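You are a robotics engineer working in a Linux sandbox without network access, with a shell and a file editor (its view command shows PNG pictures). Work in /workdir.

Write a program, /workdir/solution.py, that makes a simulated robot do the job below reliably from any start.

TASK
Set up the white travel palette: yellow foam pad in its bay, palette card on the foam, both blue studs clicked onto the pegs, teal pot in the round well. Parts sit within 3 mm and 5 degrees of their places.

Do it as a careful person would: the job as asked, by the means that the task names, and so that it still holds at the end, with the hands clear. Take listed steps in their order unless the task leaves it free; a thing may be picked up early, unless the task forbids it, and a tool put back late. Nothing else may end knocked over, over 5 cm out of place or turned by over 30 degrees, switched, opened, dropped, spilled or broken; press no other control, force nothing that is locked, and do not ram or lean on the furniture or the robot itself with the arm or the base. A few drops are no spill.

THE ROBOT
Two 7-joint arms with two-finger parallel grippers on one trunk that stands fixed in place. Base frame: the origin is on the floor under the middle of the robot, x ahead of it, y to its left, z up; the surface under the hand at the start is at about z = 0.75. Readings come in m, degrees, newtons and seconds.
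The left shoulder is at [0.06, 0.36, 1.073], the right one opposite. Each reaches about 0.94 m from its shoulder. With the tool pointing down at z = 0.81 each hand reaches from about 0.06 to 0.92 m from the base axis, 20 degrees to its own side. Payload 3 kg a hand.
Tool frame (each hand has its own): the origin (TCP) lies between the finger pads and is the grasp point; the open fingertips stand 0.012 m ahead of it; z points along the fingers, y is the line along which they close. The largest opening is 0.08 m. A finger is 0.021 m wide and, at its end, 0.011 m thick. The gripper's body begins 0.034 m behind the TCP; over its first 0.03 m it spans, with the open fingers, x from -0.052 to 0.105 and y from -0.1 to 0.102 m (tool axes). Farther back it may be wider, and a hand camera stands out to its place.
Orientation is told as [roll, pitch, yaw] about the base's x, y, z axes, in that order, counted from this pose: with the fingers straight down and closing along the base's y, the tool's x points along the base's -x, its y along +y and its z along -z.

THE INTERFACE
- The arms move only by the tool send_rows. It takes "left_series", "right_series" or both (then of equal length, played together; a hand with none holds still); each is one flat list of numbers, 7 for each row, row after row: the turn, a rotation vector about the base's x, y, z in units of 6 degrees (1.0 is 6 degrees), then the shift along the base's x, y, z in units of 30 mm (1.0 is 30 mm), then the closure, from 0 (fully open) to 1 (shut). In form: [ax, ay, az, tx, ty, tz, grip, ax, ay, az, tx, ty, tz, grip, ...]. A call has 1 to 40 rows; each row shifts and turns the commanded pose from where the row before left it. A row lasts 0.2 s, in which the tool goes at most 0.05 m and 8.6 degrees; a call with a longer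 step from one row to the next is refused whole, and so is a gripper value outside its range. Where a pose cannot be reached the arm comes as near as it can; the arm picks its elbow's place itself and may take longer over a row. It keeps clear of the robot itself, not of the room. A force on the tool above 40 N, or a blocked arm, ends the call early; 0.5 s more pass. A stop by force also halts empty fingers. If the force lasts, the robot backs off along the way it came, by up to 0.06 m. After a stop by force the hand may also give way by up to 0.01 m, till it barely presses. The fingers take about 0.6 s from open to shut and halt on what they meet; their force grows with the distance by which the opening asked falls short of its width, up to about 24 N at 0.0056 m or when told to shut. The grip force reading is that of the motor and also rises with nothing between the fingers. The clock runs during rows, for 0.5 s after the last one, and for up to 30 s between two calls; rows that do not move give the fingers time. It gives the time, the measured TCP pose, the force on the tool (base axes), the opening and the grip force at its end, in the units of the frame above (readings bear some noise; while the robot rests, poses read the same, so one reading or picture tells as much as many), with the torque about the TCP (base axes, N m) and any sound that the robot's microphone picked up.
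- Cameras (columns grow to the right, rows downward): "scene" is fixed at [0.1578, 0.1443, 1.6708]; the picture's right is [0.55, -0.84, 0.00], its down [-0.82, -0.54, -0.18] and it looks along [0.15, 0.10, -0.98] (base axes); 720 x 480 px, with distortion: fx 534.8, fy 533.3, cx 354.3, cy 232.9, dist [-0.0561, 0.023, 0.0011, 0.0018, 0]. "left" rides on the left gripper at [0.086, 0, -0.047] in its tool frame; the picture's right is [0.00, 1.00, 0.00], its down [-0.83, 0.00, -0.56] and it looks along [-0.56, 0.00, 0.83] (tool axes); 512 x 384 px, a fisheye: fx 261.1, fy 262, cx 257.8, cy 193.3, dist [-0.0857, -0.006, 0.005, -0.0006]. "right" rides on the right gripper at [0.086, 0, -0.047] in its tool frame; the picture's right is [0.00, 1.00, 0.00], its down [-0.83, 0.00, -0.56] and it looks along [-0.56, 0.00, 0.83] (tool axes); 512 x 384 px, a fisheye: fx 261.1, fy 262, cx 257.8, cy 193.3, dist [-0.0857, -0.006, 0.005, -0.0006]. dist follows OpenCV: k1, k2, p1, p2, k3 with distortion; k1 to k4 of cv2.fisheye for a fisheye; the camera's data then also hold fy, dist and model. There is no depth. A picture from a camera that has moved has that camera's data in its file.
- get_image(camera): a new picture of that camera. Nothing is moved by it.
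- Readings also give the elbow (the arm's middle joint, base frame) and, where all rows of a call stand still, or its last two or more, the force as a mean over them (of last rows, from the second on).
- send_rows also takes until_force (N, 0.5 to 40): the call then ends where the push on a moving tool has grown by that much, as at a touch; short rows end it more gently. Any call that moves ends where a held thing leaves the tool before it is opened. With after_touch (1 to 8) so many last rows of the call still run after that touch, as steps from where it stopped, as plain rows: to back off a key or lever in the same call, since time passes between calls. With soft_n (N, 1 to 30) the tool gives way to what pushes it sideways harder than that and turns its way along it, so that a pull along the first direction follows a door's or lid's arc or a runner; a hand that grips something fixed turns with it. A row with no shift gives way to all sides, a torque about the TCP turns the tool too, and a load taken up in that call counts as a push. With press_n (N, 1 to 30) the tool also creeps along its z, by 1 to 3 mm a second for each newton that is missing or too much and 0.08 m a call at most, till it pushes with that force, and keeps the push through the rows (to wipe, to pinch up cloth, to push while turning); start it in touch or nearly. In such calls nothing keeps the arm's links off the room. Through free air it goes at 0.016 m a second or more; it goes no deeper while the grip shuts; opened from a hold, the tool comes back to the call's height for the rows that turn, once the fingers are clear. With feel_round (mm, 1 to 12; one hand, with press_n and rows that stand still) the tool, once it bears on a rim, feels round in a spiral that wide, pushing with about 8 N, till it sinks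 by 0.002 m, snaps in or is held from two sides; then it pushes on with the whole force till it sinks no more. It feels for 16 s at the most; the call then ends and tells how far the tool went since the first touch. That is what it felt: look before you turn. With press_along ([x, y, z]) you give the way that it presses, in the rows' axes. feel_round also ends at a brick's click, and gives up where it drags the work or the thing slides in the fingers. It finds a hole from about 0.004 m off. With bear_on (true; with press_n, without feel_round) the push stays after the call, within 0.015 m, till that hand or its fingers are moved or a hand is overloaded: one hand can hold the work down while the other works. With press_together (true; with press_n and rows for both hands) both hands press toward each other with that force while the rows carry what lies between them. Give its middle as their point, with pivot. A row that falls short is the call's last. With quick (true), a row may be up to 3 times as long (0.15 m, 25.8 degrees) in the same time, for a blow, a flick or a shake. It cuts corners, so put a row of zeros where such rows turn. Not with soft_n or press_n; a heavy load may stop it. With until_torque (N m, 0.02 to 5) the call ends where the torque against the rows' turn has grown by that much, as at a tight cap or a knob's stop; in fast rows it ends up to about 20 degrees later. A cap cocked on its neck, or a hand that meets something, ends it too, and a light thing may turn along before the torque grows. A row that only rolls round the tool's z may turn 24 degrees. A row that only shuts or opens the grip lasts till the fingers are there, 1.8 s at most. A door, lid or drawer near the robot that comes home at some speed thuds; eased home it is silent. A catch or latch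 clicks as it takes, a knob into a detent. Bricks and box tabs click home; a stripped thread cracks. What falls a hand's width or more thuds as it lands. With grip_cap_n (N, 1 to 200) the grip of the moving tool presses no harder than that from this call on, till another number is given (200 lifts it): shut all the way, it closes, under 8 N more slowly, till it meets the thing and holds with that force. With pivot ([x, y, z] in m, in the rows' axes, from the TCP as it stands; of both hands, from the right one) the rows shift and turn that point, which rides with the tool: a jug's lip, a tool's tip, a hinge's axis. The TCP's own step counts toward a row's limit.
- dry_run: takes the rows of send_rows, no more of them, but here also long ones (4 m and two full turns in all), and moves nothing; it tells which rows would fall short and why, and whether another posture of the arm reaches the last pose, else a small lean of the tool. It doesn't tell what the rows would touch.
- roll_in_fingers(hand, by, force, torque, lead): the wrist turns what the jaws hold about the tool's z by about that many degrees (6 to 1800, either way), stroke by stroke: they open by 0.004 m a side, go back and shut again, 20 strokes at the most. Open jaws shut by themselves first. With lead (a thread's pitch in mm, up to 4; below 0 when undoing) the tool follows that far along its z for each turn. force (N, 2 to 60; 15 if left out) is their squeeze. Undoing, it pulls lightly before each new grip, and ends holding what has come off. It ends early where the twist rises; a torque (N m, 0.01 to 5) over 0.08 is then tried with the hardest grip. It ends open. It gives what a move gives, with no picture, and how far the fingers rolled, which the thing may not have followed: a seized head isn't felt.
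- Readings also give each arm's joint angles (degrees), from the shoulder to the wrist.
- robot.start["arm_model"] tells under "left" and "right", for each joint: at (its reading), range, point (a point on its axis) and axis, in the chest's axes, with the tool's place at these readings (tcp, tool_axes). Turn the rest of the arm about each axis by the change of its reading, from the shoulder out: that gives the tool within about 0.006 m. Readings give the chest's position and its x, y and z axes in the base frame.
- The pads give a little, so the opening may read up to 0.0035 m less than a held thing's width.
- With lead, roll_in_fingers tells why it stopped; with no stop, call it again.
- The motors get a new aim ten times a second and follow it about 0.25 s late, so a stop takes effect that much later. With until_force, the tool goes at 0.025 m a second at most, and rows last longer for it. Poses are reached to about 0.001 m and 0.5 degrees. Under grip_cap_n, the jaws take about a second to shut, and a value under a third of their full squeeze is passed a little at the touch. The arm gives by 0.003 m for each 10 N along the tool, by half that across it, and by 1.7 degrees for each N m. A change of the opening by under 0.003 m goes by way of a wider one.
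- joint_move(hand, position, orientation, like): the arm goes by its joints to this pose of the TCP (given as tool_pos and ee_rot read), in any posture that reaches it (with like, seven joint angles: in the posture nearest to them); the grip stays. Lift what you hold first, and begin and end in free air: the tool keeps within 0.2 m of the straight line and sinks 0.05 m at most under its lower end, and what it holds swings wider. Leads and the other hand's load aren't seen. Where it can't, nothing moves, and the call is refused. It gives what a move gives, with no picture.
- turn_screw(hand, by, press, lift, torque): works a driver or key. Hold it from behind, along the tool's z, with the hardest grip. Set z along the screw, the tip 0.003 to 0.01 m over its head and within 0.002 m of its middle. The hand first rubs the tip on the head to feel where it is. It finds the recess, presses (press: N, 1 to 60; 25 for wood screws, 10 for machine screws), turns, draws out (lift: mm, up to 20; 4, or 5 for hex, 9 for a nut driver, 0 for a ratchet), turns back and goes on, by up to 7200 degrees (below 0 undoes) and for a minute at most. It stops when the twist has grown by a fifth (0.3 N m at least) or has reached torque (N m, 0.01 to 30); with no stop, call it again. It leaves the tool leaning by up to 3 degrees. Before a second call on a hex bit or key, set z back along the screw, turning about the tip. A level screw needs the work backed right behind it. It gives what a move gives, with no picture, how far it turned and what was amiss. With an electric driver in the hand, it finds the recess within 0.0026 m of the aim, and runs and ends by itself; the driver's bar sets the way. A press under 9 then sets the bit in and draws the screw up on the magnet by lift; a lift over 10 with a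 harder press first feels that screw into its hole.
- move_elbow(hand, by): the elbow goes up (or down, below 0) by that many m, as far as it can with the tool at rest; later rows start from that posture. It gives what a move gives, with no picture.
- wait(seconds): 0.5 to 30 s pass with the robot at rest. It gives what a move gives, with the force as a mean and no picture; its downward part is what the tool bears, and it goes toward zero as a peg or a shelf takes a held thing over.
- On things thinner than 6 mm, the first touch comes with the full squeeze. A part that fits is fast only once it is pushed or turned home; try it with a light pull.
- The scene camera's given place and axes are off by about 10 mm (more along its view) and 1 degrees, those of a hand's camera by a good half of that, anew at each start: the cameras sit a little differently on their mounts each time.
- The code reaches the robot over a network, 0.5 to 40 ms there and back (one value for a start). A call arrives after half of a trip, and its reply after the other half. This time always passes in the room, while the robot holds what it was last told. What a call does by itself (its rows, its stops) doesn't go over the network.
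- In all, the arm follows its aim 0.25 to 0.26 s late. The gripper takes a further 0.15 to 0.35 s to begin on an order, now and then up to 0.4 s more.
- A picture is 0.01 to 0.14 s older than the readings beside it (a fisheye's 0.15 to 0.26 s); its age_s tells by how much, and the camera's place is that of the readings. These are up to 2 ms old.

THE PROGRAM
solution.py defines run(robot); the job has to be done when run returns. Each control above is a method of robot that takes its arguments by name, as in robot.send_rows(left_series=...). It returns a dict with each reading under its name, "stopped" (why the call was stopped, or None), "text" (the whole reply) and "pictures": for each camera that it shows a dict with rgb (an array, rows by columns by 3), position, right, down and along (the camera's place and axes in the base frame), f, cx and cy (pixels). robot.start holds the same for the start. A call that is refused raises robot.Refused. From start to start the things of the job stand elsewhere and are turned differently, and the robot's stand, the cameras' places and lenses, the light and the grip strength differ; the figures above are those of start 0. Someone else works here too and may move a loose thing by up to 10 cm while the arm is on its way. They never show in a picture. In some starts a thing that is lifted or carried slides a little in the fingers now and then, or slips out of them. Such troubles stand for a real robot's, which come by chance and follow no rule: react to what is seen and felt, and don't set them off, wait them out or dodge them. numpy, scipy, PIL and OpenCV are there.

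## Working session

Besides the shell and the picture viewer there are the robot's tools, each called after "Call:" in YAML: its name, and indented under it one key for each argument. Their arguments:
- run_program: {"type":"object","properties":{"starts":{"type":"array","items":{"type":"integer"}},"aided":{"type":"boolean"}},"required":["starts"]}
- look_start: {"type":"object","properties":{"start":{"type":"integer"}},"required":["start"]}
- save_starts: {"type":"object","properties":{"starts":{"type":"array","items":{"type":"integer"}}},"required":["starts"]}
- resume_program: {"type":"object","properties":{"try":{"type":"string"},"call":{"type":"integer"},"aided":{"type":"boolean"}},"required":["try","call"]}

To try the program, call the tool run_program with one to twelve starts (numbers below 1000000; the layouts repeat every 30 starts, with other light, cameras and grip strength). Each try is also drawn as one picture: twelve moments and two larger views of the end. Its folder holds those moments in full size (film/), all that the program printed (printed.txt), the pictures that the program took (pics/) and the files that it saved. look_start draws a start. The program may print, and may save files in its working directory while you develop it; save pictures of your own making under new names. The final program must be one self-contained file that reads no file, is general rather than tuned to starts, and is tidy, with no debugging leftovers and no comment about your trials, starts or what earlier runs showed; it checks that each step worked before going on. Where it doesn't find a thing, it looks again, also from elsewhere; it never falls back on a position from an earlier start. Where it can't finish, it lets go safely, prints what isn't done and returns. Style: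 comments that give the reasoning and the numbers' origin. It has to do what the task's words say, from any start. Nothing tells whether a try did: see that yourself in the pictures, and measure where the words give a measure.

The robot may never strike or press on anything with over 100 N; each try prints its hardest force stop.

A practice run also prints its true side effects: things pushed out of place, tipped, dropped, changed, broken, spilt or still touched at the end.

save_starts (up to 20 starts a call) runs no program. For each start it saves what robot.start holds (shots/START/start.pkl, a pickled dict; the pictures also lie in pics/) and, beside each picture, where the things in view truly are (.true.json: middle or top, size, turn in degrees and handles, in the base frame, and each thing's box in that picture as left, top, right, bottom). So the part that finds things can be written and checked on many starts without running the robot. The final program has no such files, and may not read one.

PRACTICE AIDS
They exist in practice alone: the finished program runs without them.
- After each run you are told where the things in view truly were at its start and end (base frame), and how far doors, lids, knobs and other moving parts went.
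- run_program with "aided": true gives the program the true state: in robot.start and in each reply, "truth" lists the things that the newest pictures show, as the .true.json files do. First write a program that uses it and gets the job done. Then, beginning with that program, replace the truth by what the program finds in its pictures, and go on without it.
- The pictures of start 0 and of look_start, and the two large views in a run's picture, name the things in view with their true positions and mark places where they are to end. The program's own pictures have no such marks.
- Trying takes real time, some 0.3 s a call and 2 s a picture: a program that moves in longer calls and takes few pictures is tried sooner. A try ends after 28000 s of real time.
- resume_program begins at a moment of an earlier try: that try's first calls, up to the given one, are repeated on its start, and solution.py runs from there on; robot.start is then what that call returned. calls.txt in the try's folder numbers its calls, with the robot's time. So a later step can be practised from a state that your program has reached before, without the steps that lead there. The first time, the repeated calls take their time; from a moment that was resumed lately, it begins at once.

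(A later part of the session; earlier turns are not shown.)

```bash
cd /workdir && cat src/40_grip.py src/50_job.py
```

```text
# ---------------------------------------------------------------- choosing a grip

def body_points():
    """The gripper's body in the tool frame: its face, the wall behind, the box on that wall,
    and the camera's lowest edges. They lie close enough for a peg not to slip between them."""
    wall, box = turn([0, 1, 0], 90), lattice(0.024, 0.04, 8 * MM)
    camera = [(x * MM, y * MM, z * MM) for x, z in ((80, -58), (99, -46), (118, -70)) for y in range(-20, 21, 8)]
    return np.vstack([lattice(0.06, 0.204, 8.5 * MM) - 0.034 * UP, lattice(0.016, 0.204, 8.5 * MM) @ wall - [0.03, 0, 0.05],
                      box - [0.04, 0, 0.04], box @ wall - [0.052, 0, 0.052], camera])


BODY = body_points()


def hand_points(opening, width):
    """The gripper's underside in the tool frame, with the fingers anywhere between the two gaps."""
    across = np.linspace(-FINGER / 2, FINGER / 2, 5)
    profile = [(y, TIP) for y in np.linspace(width / 2 + 1.5 * MM, opening / 2 + 11 * MM, 6)]
    profile += [(opening / 2 + y * MM, z * MM) for y, z in ((15, 2), (20, -8), (26, -20))]
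    return np.vstack([[(x, side * y, z) for x in across for side in (-1, 1) for y, z in profile], BODY])


# The bite is how far the fingertips reach below a part's top: (wanted, least) in mm. The foam
# and the stud stand out past the tips, to enter the bay and to go home on the peg first; the
# pot is held above the 8.5 mm that sink into the well.
BITE = {FOAM: (4.5, 2.5), CARD: (2.0, 0.45), STUD: (11.5, 6), POT: (16, 9)}
PAD = 17.5 * MM                         # the pads' length
# With the tips on the bench, the hand can pitch this far before its camera or its back touches.
PITCH = (-28, 44)


def pitch_of(up):
    """The hand's pitch, camera upward, at which this direction of the tool frame is vertical."""
    return np.degrees(np.arctan2(up[0], -up[2]))


def sheet_grips(thing):
    """Ways to pinch a sheet across its width: cost, TCP, tool axes, the direction in which the
    grip can be made shallower, its bite, and the most bite at which both edges are on the pads."""
    kind = thing.kind
    for frame in (thing.R, thing.R @ turn(UP, 180)):
        level_roll = -np.degrees(np.arctan2(frame[2, 1], frame[2, 2]))
        level_pitch = np.degrees(np.arcsin(frame[2, 0]))
        for roll, pitch in product({level_roll, *range(-15, 16, 3)}, {level_pitch, *range(-35, 36, 5)}):
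            rolled = frame @ turn([1, 0, 0], roll)
            R = rolled @ turn([0, 1, 0], pitch) @ DOWN
            spread = kind.width * abs(np.sin(np.radians(roll)))     # between the two edges, along the pads
            corner = FINGER / 2 * abs(np.sin(np.radians(pitch)))
            bite = BITE[kind][0] * MM
            p = thing.at(UP * kind.height) - rolled[:, 2] * (spread / 2 + bite - TIP * np.cos(np.radians(pitch)))
            most = PAD + corner - spread + (0.5 if kind is FOAM else -1.5) * MM
            for s in np.arange(-44, 45, 4) * MM if slope(R[:, 2]) < 37 else ():
                yield abs(s) / 0.03 + abs(roll) / 5 + abs(pitch) / 8, p + s * frame[:, 0], R, rolled[:, 2], bite + corner, most


def cup_grips(thing):
    """The same for a round part, pinched across its axis. One that has tumbled is best taken
    with the hand pitched toward its axis, so that pitching back stands it up."""
    kind, axis = thing.kind, thing.R[:, 2]
    level = unit(np.cross(UP + [1e-6, 0, 0], axis))
    bite = BITE[kind][0] * MM
    # A part on its side touches the pads only along its middle, so the tips go deeper.
    beyond = bite - kind.height / 2 + 7 * MM * np.hypot(*axis[:2])
    for closing in (turn(axis, yaw) @ level for yaw in np.arange(0, 360, 7.5)):
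        up = unit(UP - closing * closing[2])
        for pitch in range(PITCH[0], PITCH[1] + 1, 4) if abs(closing[2]) < 0.2 else ():
            R = turn(closing, pitch) @ np.c_[np.cross(up, closing), closing, -up]
            aslant = pitch_of(axis @ R)
            cost = abs(aslant) / 8 + abs(aslant - np.clip(aslant, *PITCH)) / 4 + abs(closing[2]) * 5
            for s in (0, -3 * MM, 3 * MM, -5 * MM, 5 * MM):
                yield cost + abs(s) / 0.004, thing.middle + R @ [s, 0, beyond - TIP], R, up, bite, bite + MM


def choose_grip(bench, thing, failed):
    """The best way to pinch the thing: (tool pose, opening), or None.

    Square grips at the middle come first. Where the fingers have no room for that or the arm
    no reach, the grip may move along the part, pitch about the closing line, or roll. Last
    come grips with too little bite: they miss a sheet half sunk in the bay, but push it in."""
    kind = thing.kind
    best, best_cost = None, np.inf
    for base, p, R, up, bite, most in sorted(cup_grips(thing) if kind.is_round else sheet_grips(thing), key=lambda g: g[0]):
        if base >= best_cost:
            break
        for gap in (6 * MM, 3 * MM) if reachable(p, R, SWUNG) else ():
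            opening = kind.width + 2 * gap
            hand = p + hand_points(opening, kind.width * (1 if kind.is_round else abs(R[:, 1] @ thing.R[:, 1]))) @ R.T
            way_in = np.vstack([hand - back * R[:, 2] for back in (0, 0.006, 0.014, 0.025)])
            lift = max(-bench.clearance(way_in, but=thing), 0) / up[2]
            tool = Thing(None, p + lift * up, R)
            cost = (base + 3 * lift / bite + 8 * (bite - lift < BITE[kind][1] * MM) + 0.5 * (gap < 4 * MM)
                    + slope(R[:, 2]) / 40 + awkwardness(tool))
            cost += sum(3 * ramp(np.linalg.norm(tool.p - f.p) / 0.012 + np.linalg.norm(R - f.R) / 0.3, 1.5, 0) for f in failed)
            if cost < best_cost and (3 if kind.is_round else -1.2) * MM < bite - lift < most:
                best, best_cost = (tool, opening), cost
    return best


def choose_drag(bench, thing):
    """How to draw a sheet to where the fingers have room beside it: the tool pose that presses
    on it, and the stroke. The card follows only 0.6 of that, so the tips start at its trailing side."""
    kind = thing.kind
    level = Thing(kind, thing.p * FLAT + bench.level * UP, turn(UP, bearing(thing.R[:, 0])))
    square = bench.easiest(level.moved(HALF_TURN / 2))
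    R = next((R for R in (leaning(thing.p, square, lean) for lean in (0, 10, 20)) if stretch(thing.p - 0.05 * R[:, 2], R) < 0.68),
             leaning(thing.p, square, 30))
    face, hand = lattice(kind.length, kind.width, 5 * MM), hand_points(0.02, 0.02)[:, None]
    room = level.at(np.vstack([face, lattice(0.04, kind.width + 0.04, 4 * MM)]))[:, None]
    flat = thing.middle[2] - bench.level < kind.height / 2 + 2 * MM

    def way(shift):
        start = np.clip(-shift @ thing.R, [-0.03, -0.012, 0], [0.03, 0.012, 0]) * flat
        press = Thing(None, thing.at(start + UP * kind.height) - TIP * R[:, 2], R)
        stroke = shift / (0.6 if kind is CARD else 0.9)
        in_the_way = np.mean([bench.clearance(thing.at(face)[:, None] + share * shift, thing, 0) < -1.5 * MM for share in np.linspace(0.1, 1, 7)])
        in_the_end = np.mean(bench.clearance(room + shift, thing) < -0.1 * MM)
        bumps = np.mean([bench.clearance(press.at(hand) + share * stroke, thing) < -5 * MM for share in (0, 0.5, 1)])
        able = bench.amid(room[:, 0] + shift) and reachable(press.p + stroke, R)
        return 100 * in_the_way + 30 * in_the_end + 300 * bumps + 100 * (not able) + np.linalg.norm(shift) / 0.1, press, stroke

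    # What a sheet is propped on may come along, and that must stay within 5 cm of its place.
    distances = (0.015, 0.03, 0.05, 0.08) if flat else (0.015,)
    return min((way(distance * along(yaw)) for distance in distances for yaw in range(0, 360, 15)), key=lambda w: w[0])[1:]


def awkwardness(tool):
    """A cost for poses near the ends of the elbow's and the last joint's ranges."""
    reach = stretch(tool.p, tool.R)
    return abs(twist(tool.p, tool.R) + 45) / 400 + ramp(reach, 0.69, 0.706) + 3 * ramp(reach, 0.24, SWUNG)


# ---------------------------------------------------------------- the job

SQUEEZE = {FOAM: 12, CARD: 10, STUD: 200, POT: 18}      # N; the stud must stand the push onto its peg
# How far a part may have slid or turned in the fingers, as a freedom for the fit.
# One picture cannot tell a small part's shift from its distance, and it is its weight that makes it slide.
IN_HAND = {FOAM: (8, 1, 3, 4, 6, 1), CARD: (8, 1, 3, 4, 6, 1), STUD: (0, 0, 5, 0, 0, 0), POT: (0, 0, 5, 0, 0, 0)}
# How far the fingertips may reach below a part's underside (mm) when it is seated. They stay on
# the rim: a sheet falls the rest of the way, and lands true only from close above.
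OVERHANG = {FOAM: 3, CARD: 3, STUD: -0.5, POT: -10}


class Job:
    def __init__(self, robot):
        self.arm = Arm(robot)
        self.eye = Eye(robot, self.arm)
        self.bench = Bench(self.arm, self.eye)
        self.failed = []                # tool poses of grips that came to nothing
        self.doubted = np.zeros(3)      # where the palette was when it last seemed to have moved

    @property
    def tool(self):
        return Thing(None, self.arm.p, self.arm.R)

    def missing(self):
        return [name for name in SEATS if name not in self.bench.seated]

    def loose_parts(self):
        """Those known that would do for the next step, the nearest first."""
        return sorted(self.bench.parts(SEATS[self.missing()[0]][0]), key=lambda t: radius(t.p))

    def work(self):
        """Always do the first step that the palette shows to be open, so whatever goes wrong
        on the way is met by looking again."""
        self.bench.calibrate()
        for _ in range(30):
            if not self.missing():
                return
            try:
                self.advance(self.missing()[0])
            except Lost:
                self.let_go()
                self.search()
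        raise Stuck("too many tries")

    def search(self):
        """Look at everything anew; while the next part does not show, also from other places."""
        for ahead in (0.1, 0.2, 0.0):
            close = self.bench.inspect()
            self.bench.survey(self.bench.overview(ahead), close)
            if not self.missing() or self.loose_parts():
                return
        raise Stuck("the next part is not to be found")

    def advance(self, name):
        """Pick up the part for that seat and put it there, or down again for a better grip."""
        if not self.loose_parts():
            raise Lost
        thing = self.bench.close_up(self.loose_parts()[0])
        grip = choose_grip(self.bench, thing, self.failed)
        misses = sum(np.linalg.norm(f.p - thing.p) < 0.07 for f in self.failed)
        if not thing.kind.is_round and (grip is None or misses > 3):
            self.failed.clear()
            self.drag(thing)
            raise Lost
        if grip is None:
            raise Stuck(f"there is no way to grip the {thing.kind.name}")
        self.pick(thing, *grip)
        if not self.ready_to_seat() or (thing.kind.is_round and thing.tilt > 12):
            self.set_down()
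        elif self.seat(name):
            self.bench.inspect()
        else:
            self.set_down()
            raise Lost

    def pick(self, thing, grip, opening):
        """Pinch the thing and lift it."""
        arm, kind = self.arm, thing.kind
        tried = any(np.linalg.norm(f.p - grip.p) < 0.02 for f in self.failed)
        self.failed.append(grip)
        arm.jaws(opening)
        if not arm.travel(*held_off(grip.at(-0.025 * UP), grip.R, min(stretch(grip.p, grip.R), BENT))):
            raise Lost
        # It may have been moved while the arm was on its way. This one picture can err, so it
        # does not speak twice against the same place.
        again = fit(thing, [self.eye.look()], (4, 4, 0, 0, 0, 0 if kind.is_round else 3), (10, 6, 3, 3), self.bench.screens(thing))
        plain = thing.tilt < 25 and (kind is not CARD or self.bench.palette.top(thing.p) < 0)
        if plain and not tried and (again.match < 0.4 or np.linalg.norm(again.p - thing.p) > 4 * MM):
            raise Lost
        self.pinch(thing, grip, opening)
        arm.held = thing.inside(self.tool)
        middle = arm.held.middle * [1, 0, 1]                # the fingers centre it
        if kind.is_round:                                   # and square it
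            arm.held.R = turn([0, -1, 0], pitch_of(arm.held.R[:, 2])) @ DOWN
        arm.held.p += middle - arm.held.middle
        self.bench.things.remove(thing)
        self.check_hold()
        arm.rise(0.018, step=0.008)
        self.measure(self.look(), IN_HAND[kind])
        self.failed.clear()

    def pinch(self, thing, grip, opening):
        """Close the fingers on the thing. Now and then a tip rides over the card's thin edge,
        so they first go just 4 mm past its width: if they get there, it has not been swept
        aside and they can try again. A leaning card is better swept off its prop."""
        arm, kind = self.arm, thing.kind
        wary = kind is CARD and abs(grip.R[:, 1] @ thing.R[:, 2]) < np.sin(np.radians(6))
        for _ in range(4):
            self.reach_down(thing, grip, opening)
            caught = not wary or (arm.jaws(kind.width - 4 * MM, grip_cap_n=SQUEEZE[kind]) and arm.width > kind.width - 1.5 * MM)
            if caught and arm.jaws(0, grip_cap_n=SQUEEZE[kind]):
                return
            arm.jaws(opening)
            arm.move(arm.aim_p - 5 * MM * arm.aim_R[:, 2])
        raise Lost

    def reach_down(self, thing, grip, opening):
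        """Bring the open fingers down beside the thing, by touch, in case they land on something."""
        arm, kind = self.arm, thing.kind
        near = grip.at(-(BITE[kind][0] + 2.5) * MM * UP)
        if arm.touch(near - arm.p) or not arm.settle(near, grip.R, 0.8 * MM):
            raise Lost
        # The card is 0.6 mm thin; where it lies on something, the tips have to rest on that too.
        if kind is CARD and self.bench.clearance(grip.at(hand_points(opening, kind.width)), but=thing) < 0.5 * MM:
            arm.touch(grip.at(2.5 * MM * UP) - arm.p, step=1.5 * MM)
        elif not arm.touch(grip.p - arm.p):
            arm.settle(grip.p, grip.R, 0.7 * MM)
        if grip.local(arm.p)[2] < -2.5 * MM:
            raise Lost

    def drag(self, thing):
        """Where a sheet cannot be pinched as it lies, press two fingertips on it and draw it into the open."""
        arm = self.arm
        press, stroke = choose_drag(self.bench, thing)
        arm.jaws(0.02)
        if arm.travel(press.at(-0.025 * UP), press.R) and arm.touch(press.p - arm.p - 0.01 * UP):
            arm.move(arm.aim_p + stroke, step=4 * MM, press_n=3)
            arm.aim_p = arm.p

    def check_hold(self):
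        """The opening reads up to 3.5 mm under a held thing's width, less still if it is held aslant."""
        arm = self.arm
        least = arm.held.kind.width * abs(arm.held.R[1, 1]) - 5 * MM
        if not least < arm.width < arm.held.kind.width + 3 * MM or "left the tool" in str(arm.stopped):
            raise Lost

    def look(self):
        self.check_hold()
        return self.eye.look()

    def measure(self, view, freedom):
        """See how the part sits in the fingers. Where it was gripped is known better than one
        picture tells (0.5 mm and 2 degrees for a sheet, twice that for a small part), so only
        a clear change counts."""
        part, view.load = view.load, None
        slides = (0, 7 * MM, 14 * MM) if part.kind.is_round else (0,)
        found = max((fit(Thing(part.kind, part.p - slide * UP, part.R), [view], freedom) for slide in slides), key=lambda t: t.match)
        if found.match > {CARD: 0.15, POT: 0.3}.get(part.kind, 0.5):
            pinch = part.local(view.tool.p) * [1, 0, 0] + UP * part.kind.height / 2
            shift = part.local(found.at(pinch)) - pinch
            twist = Rot.from_matrix(part.R.T @ found.R).as_rotvec()
            doubt = 2 if part.kind.is_round else 1
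            shift *= abs(shift) > doubt * np.array([0.9, 0.9, 1.2]) * MM
            R = part.R @ Rot.from_rotvec(twist * (abs(twist) > doubt * np.radians(2.5))).as_matrix()
            part = Thing(part.kind, part.at(pinch + shift) - R @ pinch, R)
        self.arm.held, view.load = part.inside(view.tool), part

    def tool_for(self, goal):
        """The tool pose that puts the held part at the goal, but with the closing line level,
        so that neither finger touches down early, and pitched no more than the hand can."""
        held = self.arm.held
        pitch = np.clip(pitch_of(held.R[:, 2]), *PITCH)
        R = upright(bearing((goal.R @ held.R.T)[:, 1]) - 90) @ turn([0, 1, 0], pitch)
        return Thing(None, goal.middle - R @ held.middle, R)

    def underside(self):
        """Points on the held part and under the hand, in the tool frame."""
        kind = self.arm.held.kind
        face = np.vstack([lattice(kind.length, kind.width, 5 * MM), kind.outline[0]])
        face = face[kind.covers(face[:, 0], face[:, 1], MM)]
        return np.vstack([self.arm.held.at(np.vstack([face, face + UP * kind.height])), hand_points(kind.width, kind.width)])

    def ready_to_seat(self):
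        """Whether the part is held square enough, and close enough to the tips."""
        held = self.arm.held
        overhang = -held.local(hand_points(held.kind.width, held.kind.width))[:, 2].min()
        return overhang < OVERHANG[held.kind] * MM and abs(held.R[1, 2]) < np.sin(np.radians(4))

    def best_way(self, goal):
        """Of the turns that leave the goal the same, the one that suits the arm and has room;
        with its cost, which is over 5 if none does."""
        def cost(turned):
            tool = self.tool_for(turned)
            hand = tool.at(hand_points(goal.kind.width + 8 * MM, goal.kind.width))
            hand[:, 2] += max(self.bench.level - hand[:, 2].min(), 0)
            room = self.bench.clearance(hand) if goal.kind.is_round else 1
            swing = abs(yaw_and_lean(tool.p, tool.R)[0] - yaw_and_lean(self.arm.p, self.arm.R)[0])
            return 10 * (not reachable(tool.p, tool.R, 0.2)) + awkwardness(tool) + 6 * ramp(room, MM, -MM) + swing / 600

        ways = [Thing(goal.kind, goal.p, goal.R @ turn(UP, yaw)) for yaw in range(0, 360, 15 if goal.kind.is_round else 180)]
        return min(((way, cost(way)) for way in ways), key=lambda pair: pair[1])

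    def carry(self, tool):
        """Take the part over to above that tool pose: low, and round the things on the bench
        rather than over them, so that it comes to no harm if it slips out."""
        arm, bench, load = self.arm, self.bench, self.underside()

        def heights(via):
            """For each pose on the way, the lowest at which the TCP could pass there."""
            way = [(arm.p, arm.R)] + arm.route(via + [(tool.p, tool.R)], 0.015)
            return -bench.clearance(np.array([p * FLAT + load @ R.T for p, R in way]), margin=8 * MM)

        floor = bench.level - (load @ tool.R.T)[:, 2].min()
        direct = arm.path(tool.p, tool.R, 0.015)
        aside = unit(np.cross(UP, tool.p - arm.p))
        detours = [(p + shift * aside, R) for p, R in direct[2:-2:len(direct) // 4 + 1] for shift in np.arange(-0.12, 0.13, 0.04)]
        vias = [[]] + [[(p, R)] for p, R in detours if reachable(p, R, 0.24, 0.69) and bench.amid(p)]
        via = min(vias, key=lambda via: np.sum(1 + ((heights(via) - floor) / 0.01) ** 2))
        # The pot is the tallest loose thing, and someone may have put it in the way.
        least = floor + (STUD if arm.held.kind is POT else POT).height + 6 * MM
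        height = max(heights(via).max() + 9 * MM, least, tool.p[2] + 0.012)
        arm.travel(tool.p * FLAT + height * UP, tool.R, height, 0.03, via)
        self.check_hold()

    def set_down(self):
        """Lay the part on a bare place of the bench, or failing that, on what is under it.
        A round part that is put down aslant tips onto its nearest face."""
        arm, bench = self.arm, self.bench
        spots = (spot for spot, cost in map(self.best_way, bench.free_spots(arm.held.kind)) if cost < 5)
        for spot in islice(spots, 2):
            self.carry(self.tool_for(spot))
            self.measure(self.look(), IN_HAND[spot.kind])
            if self.lower() < 4 * MM:
                break
            bench.bare &= spot.top(GRID, 0.02) < 0          # something may have been put there
        else:
            self.lower()
        self.check_hold()
        bench.things.append(arm.held.carried_by(self.tool))
        self.let_go()

    def lower(self):
        """Lower the part till it touches; gives how far above the bench that was."""
        def gap():
            return self.tool.at(self.underside())[:, 2].min() - self.bench.level

        self.arm.touch(-(gap() + 4 * MM) * UP)
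        return gap()

    def hover(self, seat):
        """Bring the held part over its seat and see whether it has slid; False if the palette
        seems to have been moved. If it was doubted before at this very place, it has not."""
        kind, palette = seat.kind, self.bench.palette
        # The card stops short, so that its end shows against the foam rather than the white rim.
        self.carry(self.tool_for(seat).moved([-8 * MM * (kind is CARD), 0, 0, 0, 0, 0]))
        view = self.look()
        self.measure(view, (8, 0, 0, 0, 0, 0) if kind is CARD else IN_HAND[kind])
        if self.bench.palette_stays(view) or np.linalg.norm(palette.p - self.doubted) < 3 * MM:
            return True
        self.doubted = palette.p
        return False

    def seat(self, name):
        """Put the held part in its place in the palette and let go; False if it is still held."""
        kind, place = SEATS[name]
        seat, _ = self.best_way(Thing(kind, place).carried_by(self.bench.palette))
        if not self.hover(seat):
            return False
        # A stud finds its peg from about 1 mm off, and most doubt lies along the tool's x.
        # The first miss may also come from a part that has slid, which the next picture shows.
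        for offset in ((0, 0), (0, 0), (1, 0), (-1, 0), (0, 1), (0, -1), (2, 0), (-2, 0)):
            tool = self.tool_for(seat)
            tool.p += 1.4 * MM * (tool.R[:, :2] @ offset) * FLAT
            if self.push_in(tool) if kind.is_round else self.lay_in(tool):
                self.bench.things.append(self.arm.held.carried_by(self.tool))
                self.let_go()
                return True
            self.arm.rise(6 * MM)
            self.measure(self.look(), IN_HAND[kind])
        return False

    def lay_in(self, tool):
        """The bay is only 2.4 mm wider than the foam, and the arm wanders by 1 mm on its way down,
        so the last correction comes at the very place of letting go."""
        tips = tool.at(hand_points(self.arm.held.kind.width, self.arm.held.kind.width))[:, 2].min()
        rim = self.bench.palette.at(UP * PALETTE.height)[2]
        goal = tool.p + max(rim + 1.2 * MM - tips, MM) * UP
        self.arm.touch(goal + 4 * MM * UP - self.arm.p)
        self.arm.settle(goal + 4 * MM * UP, tool.R, 0.8 * MM)
        self.arm.touch(goal - self.arm.p)
        self.arm.settle(goal, tool.R, 0.4 * MM)
        self.check_hold()
        return True

    def push_in(self, tool):
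        """Line a round part up over its peg or well and lower it; True if it went home.
        One that stands on the peg's top or the well's rim is 8 mm too high."""
        arm, kind = self.arm, self.arm.held.kind
        above = tool.p + 10.5 * MM * UP
        arm.touch(above - arm.p)
        arm.settle(above, tool.R, 0.4 * MM)
        self.check_hold()
        # The stud snaps home at 4 N and slides in the fingers at 21 N.
        arm.touch((tool.p[2] - 7 * MM - arm.p[2]) * UP, 3 if kind is POT else 8, step=1.5 * MM)
        self.check_hold()
        return "snap" in arm.heard or arm.p[2] < tool.p[2] + 4.5 * MM

    def let_go(self):
        """Open a little, so as not to sweep anything aside, draw back, and open fully."""
        arm = self.arm
        if self.arm.held:
            arm.jaws(self.arm.held.kind.width + 8 * MM)
            self.arm.held = None
        arm.move(*held_off(arm.aim_p - 0.03 * arm.aim_R[:, 2], arm.aim_R, stretch(arm.aim_p, arm.aim_R) - 3 * MM), step=0.012)
        arm.closure = 0.0
        arm.move(*held_off(arm.aim_p * FLAT + max(arm.aim_p[2], CRUISE) * UP, arm.aim_R, BENT))


def run(robot):
    park_right_arm(robot)
    job = Job(robot)
    try:
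        job.work()
    except (Stuck, Lost, robot.Refused) as trouble:
        if job.arm.held:
            job.lower()
        job.let_go()
        print(f"Not done: {', '.join(job.missing())} ({trouble}).")
```

```bash
cd /workdir; cat dev/log.py; cat dev/ed.py
```

```text
# ======== dev logging ========
import pickle as _pk, time as _tm, traceback as _tb
np.set_printoptions(suppress=True,linewidth=200,precision=2)
_L=open('log.txt','w'); _S=dict(views=[],truth=[],t=0,depth=0,tag='')
def _log(*a): print(f"[{_S['t']:6.1f}]"+"  "*_S['depth'],*a,file=_L,flush=True)
_NM={'palette':'travel palette','foam pad':'yellow foam pad','card':'palette card','stud':'blue press stud','pot':'teal water pot','pad rest':'pad rest','lid':'palette lid','cutting mat':'work mat'}
def _d(t):
    if t is None or isinstance(t,(bool,np.bool_,str)): return str(t)
    if isinstance(t,(tuple,list)): return '('+', '.join(_d(a) for a in t)+')'
    if isinstance(t,Kind): return t.name
    if not isinstance(t,Thing):
        try: return str(np.round(t*1000,1)) if np.ndim(t)<2 else ''
        except Exception: return '?'
    if t.kind is None: return f"tool{(t.p*1000).round(1)} yaw {yaw_and_lean(t.p,t.R)[0]:.0f} lean {slope(t.R[:,2]):.1f} st {stretch(t.p,t.R):.3f}"
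    s=f"{t.kind.name}{(t.p*1000).round(1)} y{bearing(t.R[:,0]):.1f} p{np.degrees(np.arcsin(t.R[2,0])):.1f} r{np.degrees(np.arcsin(t.R[2,1])):.1f}{' FLIPPED' if t.tilt>90 else ''} m{t.match:.2f}"
    c=[a for a in _S['truth'] if a['name']==_NM.get(t.kind.name)]
    if c:
        a=min(c,key=lambda a:np.linalg.norm(t.middle-a['centre'])); s+=f" ERR{((t.middle-a['centre'])*1000).round(1)} {0 if t.kind.is_round else wrap(bearing(t.R[:,0])-a['yaw'],90):.1f}"
    return s
def _wrap(cls,name,after=None,quiet=False):
    f=getattr(cls,name) if cls else globals()[name]
    def g(*a,**k):
        if not quiet: _log(name,*[_d(x) for x in a if not isinstance(x,(Job,Bench,Arm,list,View))])
        _S['depth']+=1; old=_S['tag']; _S['tag']=name
        try: r=f(*a,**k)
        except Exception as e:
            if not hasattr(e,'told'): e.told=1; _log('!!',type(e).__name__,'in',name,e)
            raise
        finally: _S['depth']-=1; _S['tag']=old
        if after: after(r,*a)
        elif r is not None: _log(name,'->',_d(r))
        return r
    if cls: setattr(cls,name,g)
    else: globals()[name]=g
_read=Arm.read
def _rd(self,reply):
    _read(self,reply); _S['t']=reply.get('time_s',0)
    if 'out of reach' in reply['text']: _log('SHORT',[l for l in reply['text'].split('\n') if 'out of reach' in l][0][60:170],(self.p*1000).round(1),'st',round(stretch(self.p,self.R),3),reply['left_joint angles'])
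    if reply['stopped'] or reply.get('heard'): _log('*',str(reply['stopped'])[:70],reply.get('heard',''),(self.p*1000).round(1),self.force,'w',round(self.width*1000,1))
Arm.read=_rd
def _look(self):
    r=self.robot.get_image(camera='left'); v=View(self,r['pictures']['left']['rgb']); _S['truth']=r.get('truth',[])
    _S['views'].append(dict(tag=_S['tag'],pic=r['pictures']['left'],p=self.arm.p,R=self.arm.R,width=self.arm.width,held=self.arm.held and (self.arm.held.kind.name,self.arm.held.p,self.arm.held.R),truth=_S['truth'],mount=(self.mount.p,self.mount.R),cast=self.cast))
    if _S['tag']!='views': _log('picture',len(_S['views'])-1)
    return v
Eye.look=_look
_fit=fit
def fit(*a,**k):
    r=_fit(*a,**k)
    if _S['tag'] in ('inspect','pick','seat','measure','calibrate','orient_palette','drag') and (r.match>.15 or _S['tag']!='inspect'): _log('fit',_d(r))
    return r
_wrap(Bench,'views',lambda r,*a:_log('pictures',len(_S['views'])-len(r),'..',len(_S['views'])-1),True)
_wrap(Bench,'calibrate',lambda r,b:_log('level',round(b.level*1000,2),'mount',b.eye.mount.p*1000,'cast',b.eye.cast))
_wrap(Bench,'survey',lambda r,b,*a:[_log('  ',_d(t)) for t in b.things])
_wrap(Bench,'inspect',lambda r,b:_log('seated',{k[:14]:((v.p-SEATS[k][1])*1000).round(1).tolist() for k,v in b.seated.items()}))
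for n in ('find_bleached_foam','find_palette','close_up','orient_palette','feel','palette_stays'): _wrap(Bench,n)
_wrap(Job,'measure',lambda r,j,*a:_log('held',(j.arm.held.p*1000).round(1),np.degrees(np.arcsin(j.arm.held.R[:2,2])).round(1),'w',round(j.arm.width*1000,1)),True)
_wrap(Arm,'settle',lambda r,a,p,R,*x:_log('settle',r,(a.p*1000).round(1),((a.p-p)*1000).round(1),Rot.from_matrix(a.R@R.T).as_rotvec(degrees=True)),True)
_wrap(Arm,'jaws',lambda r,a,w,*x:_log('jaws',round(w*1000,1),'->',round(a.width*1000,1),'at',(a.p*1000).round(1),a.force),True)
for n in [n for n in vars(Job) if not n.startswith('_') and n not in ('tool','missing','check_hold','look','measure','tool_for','underside','best_way','work','loose_parts')]: _wrap(Job,n)
_wrap(None,'choose_grip'); _wrap(None,'choose_drag')
_re=Arm.right_elbow
def _relb(s):
    if abs(s.swing)>60: _log('ELBOW',s.swing)
    _re(s)
Arm.right_elbow=_relb
_trv=Arm.travel
def _travel(s,p,R,height=CRUISE,step=.045,via=()):
    if _S['tag']=='carry': _log('height',round(height*1000),'via',[(q[:2]*1000).round() for q,_ in via])
    return _trv(s,p,R,height,step,via)
Arm.travel=_travel
# checkpoints for resume_program
import os as _os, json as _js
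_adv=Job.advance
def _enc(t): return None if t is None else (t.kind.name if t.kind else None,t.p,t.R,t.match)
_K={k.name:k for k in (PALETTE,FOAM,CARD,STUD,POT,REST,LID,MAT)}
def _dec(e): return None if e is None else Thing(_K.get(e[0]),e[1],e[2],e[3])
def _advance(self,name):
    b=self.bench; n=_S['calls']; _S.setdefault('names',[]).append(name)
    if _S['names'].count(name)>_S.get('most',8): raise Stuck('dev guard')
    _log('=== checkpoint call',n)
    _pk.dump(dict(eye={k:v for k,v in vars(self.eye).items() if k in('focal','centre','lens','cast')},mount=_enc(self.eye.mount),level=b.level,palette=_enc(b.palette),things=[_enc(t) for t in b.things],seated={k:_enc(v) for k,v in b.seated.items()},bare=b.bare,relief=b.relief,aim=(self.arm.aim_p,self.arm.aim_R),calls=n,pics=_S['start_pics']),open(f'ck{n}.pkl','wb'))
    return _adv(self,name)
Job.advance=_advance
_S['calls']=0
class _Count:
    def __init__(s,r): s.__dict__['r']=r
    def __getattr__(s,k):
        v=getattr(s.r,k)
        if k in('start','Refused'): return v
        def f(*a,**kw):
            _S['calls']+=1; return v(*a,**kw)
        return f
def _resume(robot):
    c=_pk.load(open(open('/workdir/dev/resume.txt').read().strip(),'rb'))
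    _S['calls']=c['calls']; _S['start_pics']=c['pics']
    robot.start['pictures']=c['pics']
    def cal(b):
        vars(b.eye).update(c['eye']); b.eye.mount=_dec(c['mount']); b.level=c['level']; b.palette=_dec(c['palette']); b.things=[_dec(t) for t in c['things']]
        b.seated={k:_dec(v) for k,v in c['seated'].items()}; b.bare=c['bare']; b.relief=c['relief']
        if np.linalg.norm(c['aim'][0]-b.arm.p)<.004: b.arm.aim_p,b.arm.aim_R=c['aim']
    Bench.calibrate=cal; globals()['park_right_arm']=lambda r:None
_run=run
def run(robot):
    t0=_tm.time(); robot=_Count(robot)
    if robot.start['time_s']>1: _resume(robot)
    else: _S['start_pics']={'left':{k:v for k,v in robot.start['pictures']['left'].items() if k!='rgb'}}
    try: (globals().get('experiment') or _run)(robot)
    except BaseException:
        _tb.print_exc(file=_L); _L.flush(); print(_tb.format_exc()[-300:])
    finally:
        _pk.dump(dict(views=_S['views']),open('data.pkl','wb')); print('pictures',len(_S['views']),'robot s',_S['t'],'real s',round(_tm.time()-t0))
def sub(path,old,new):
    path='/workdir/'+path; s=open(path).read(); assert s.count(old)==1,(path,old[:60],s.count(old)); open(path,'w').write(s.replace(old,new))
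def between(path,a,b,new):
    path='/workdir/'+path; s=open(path).read(); i=s.index(a); j=s.index(b,i) if b else len(s); open(path,'w').write(s[:i]+new+s[j:])
```

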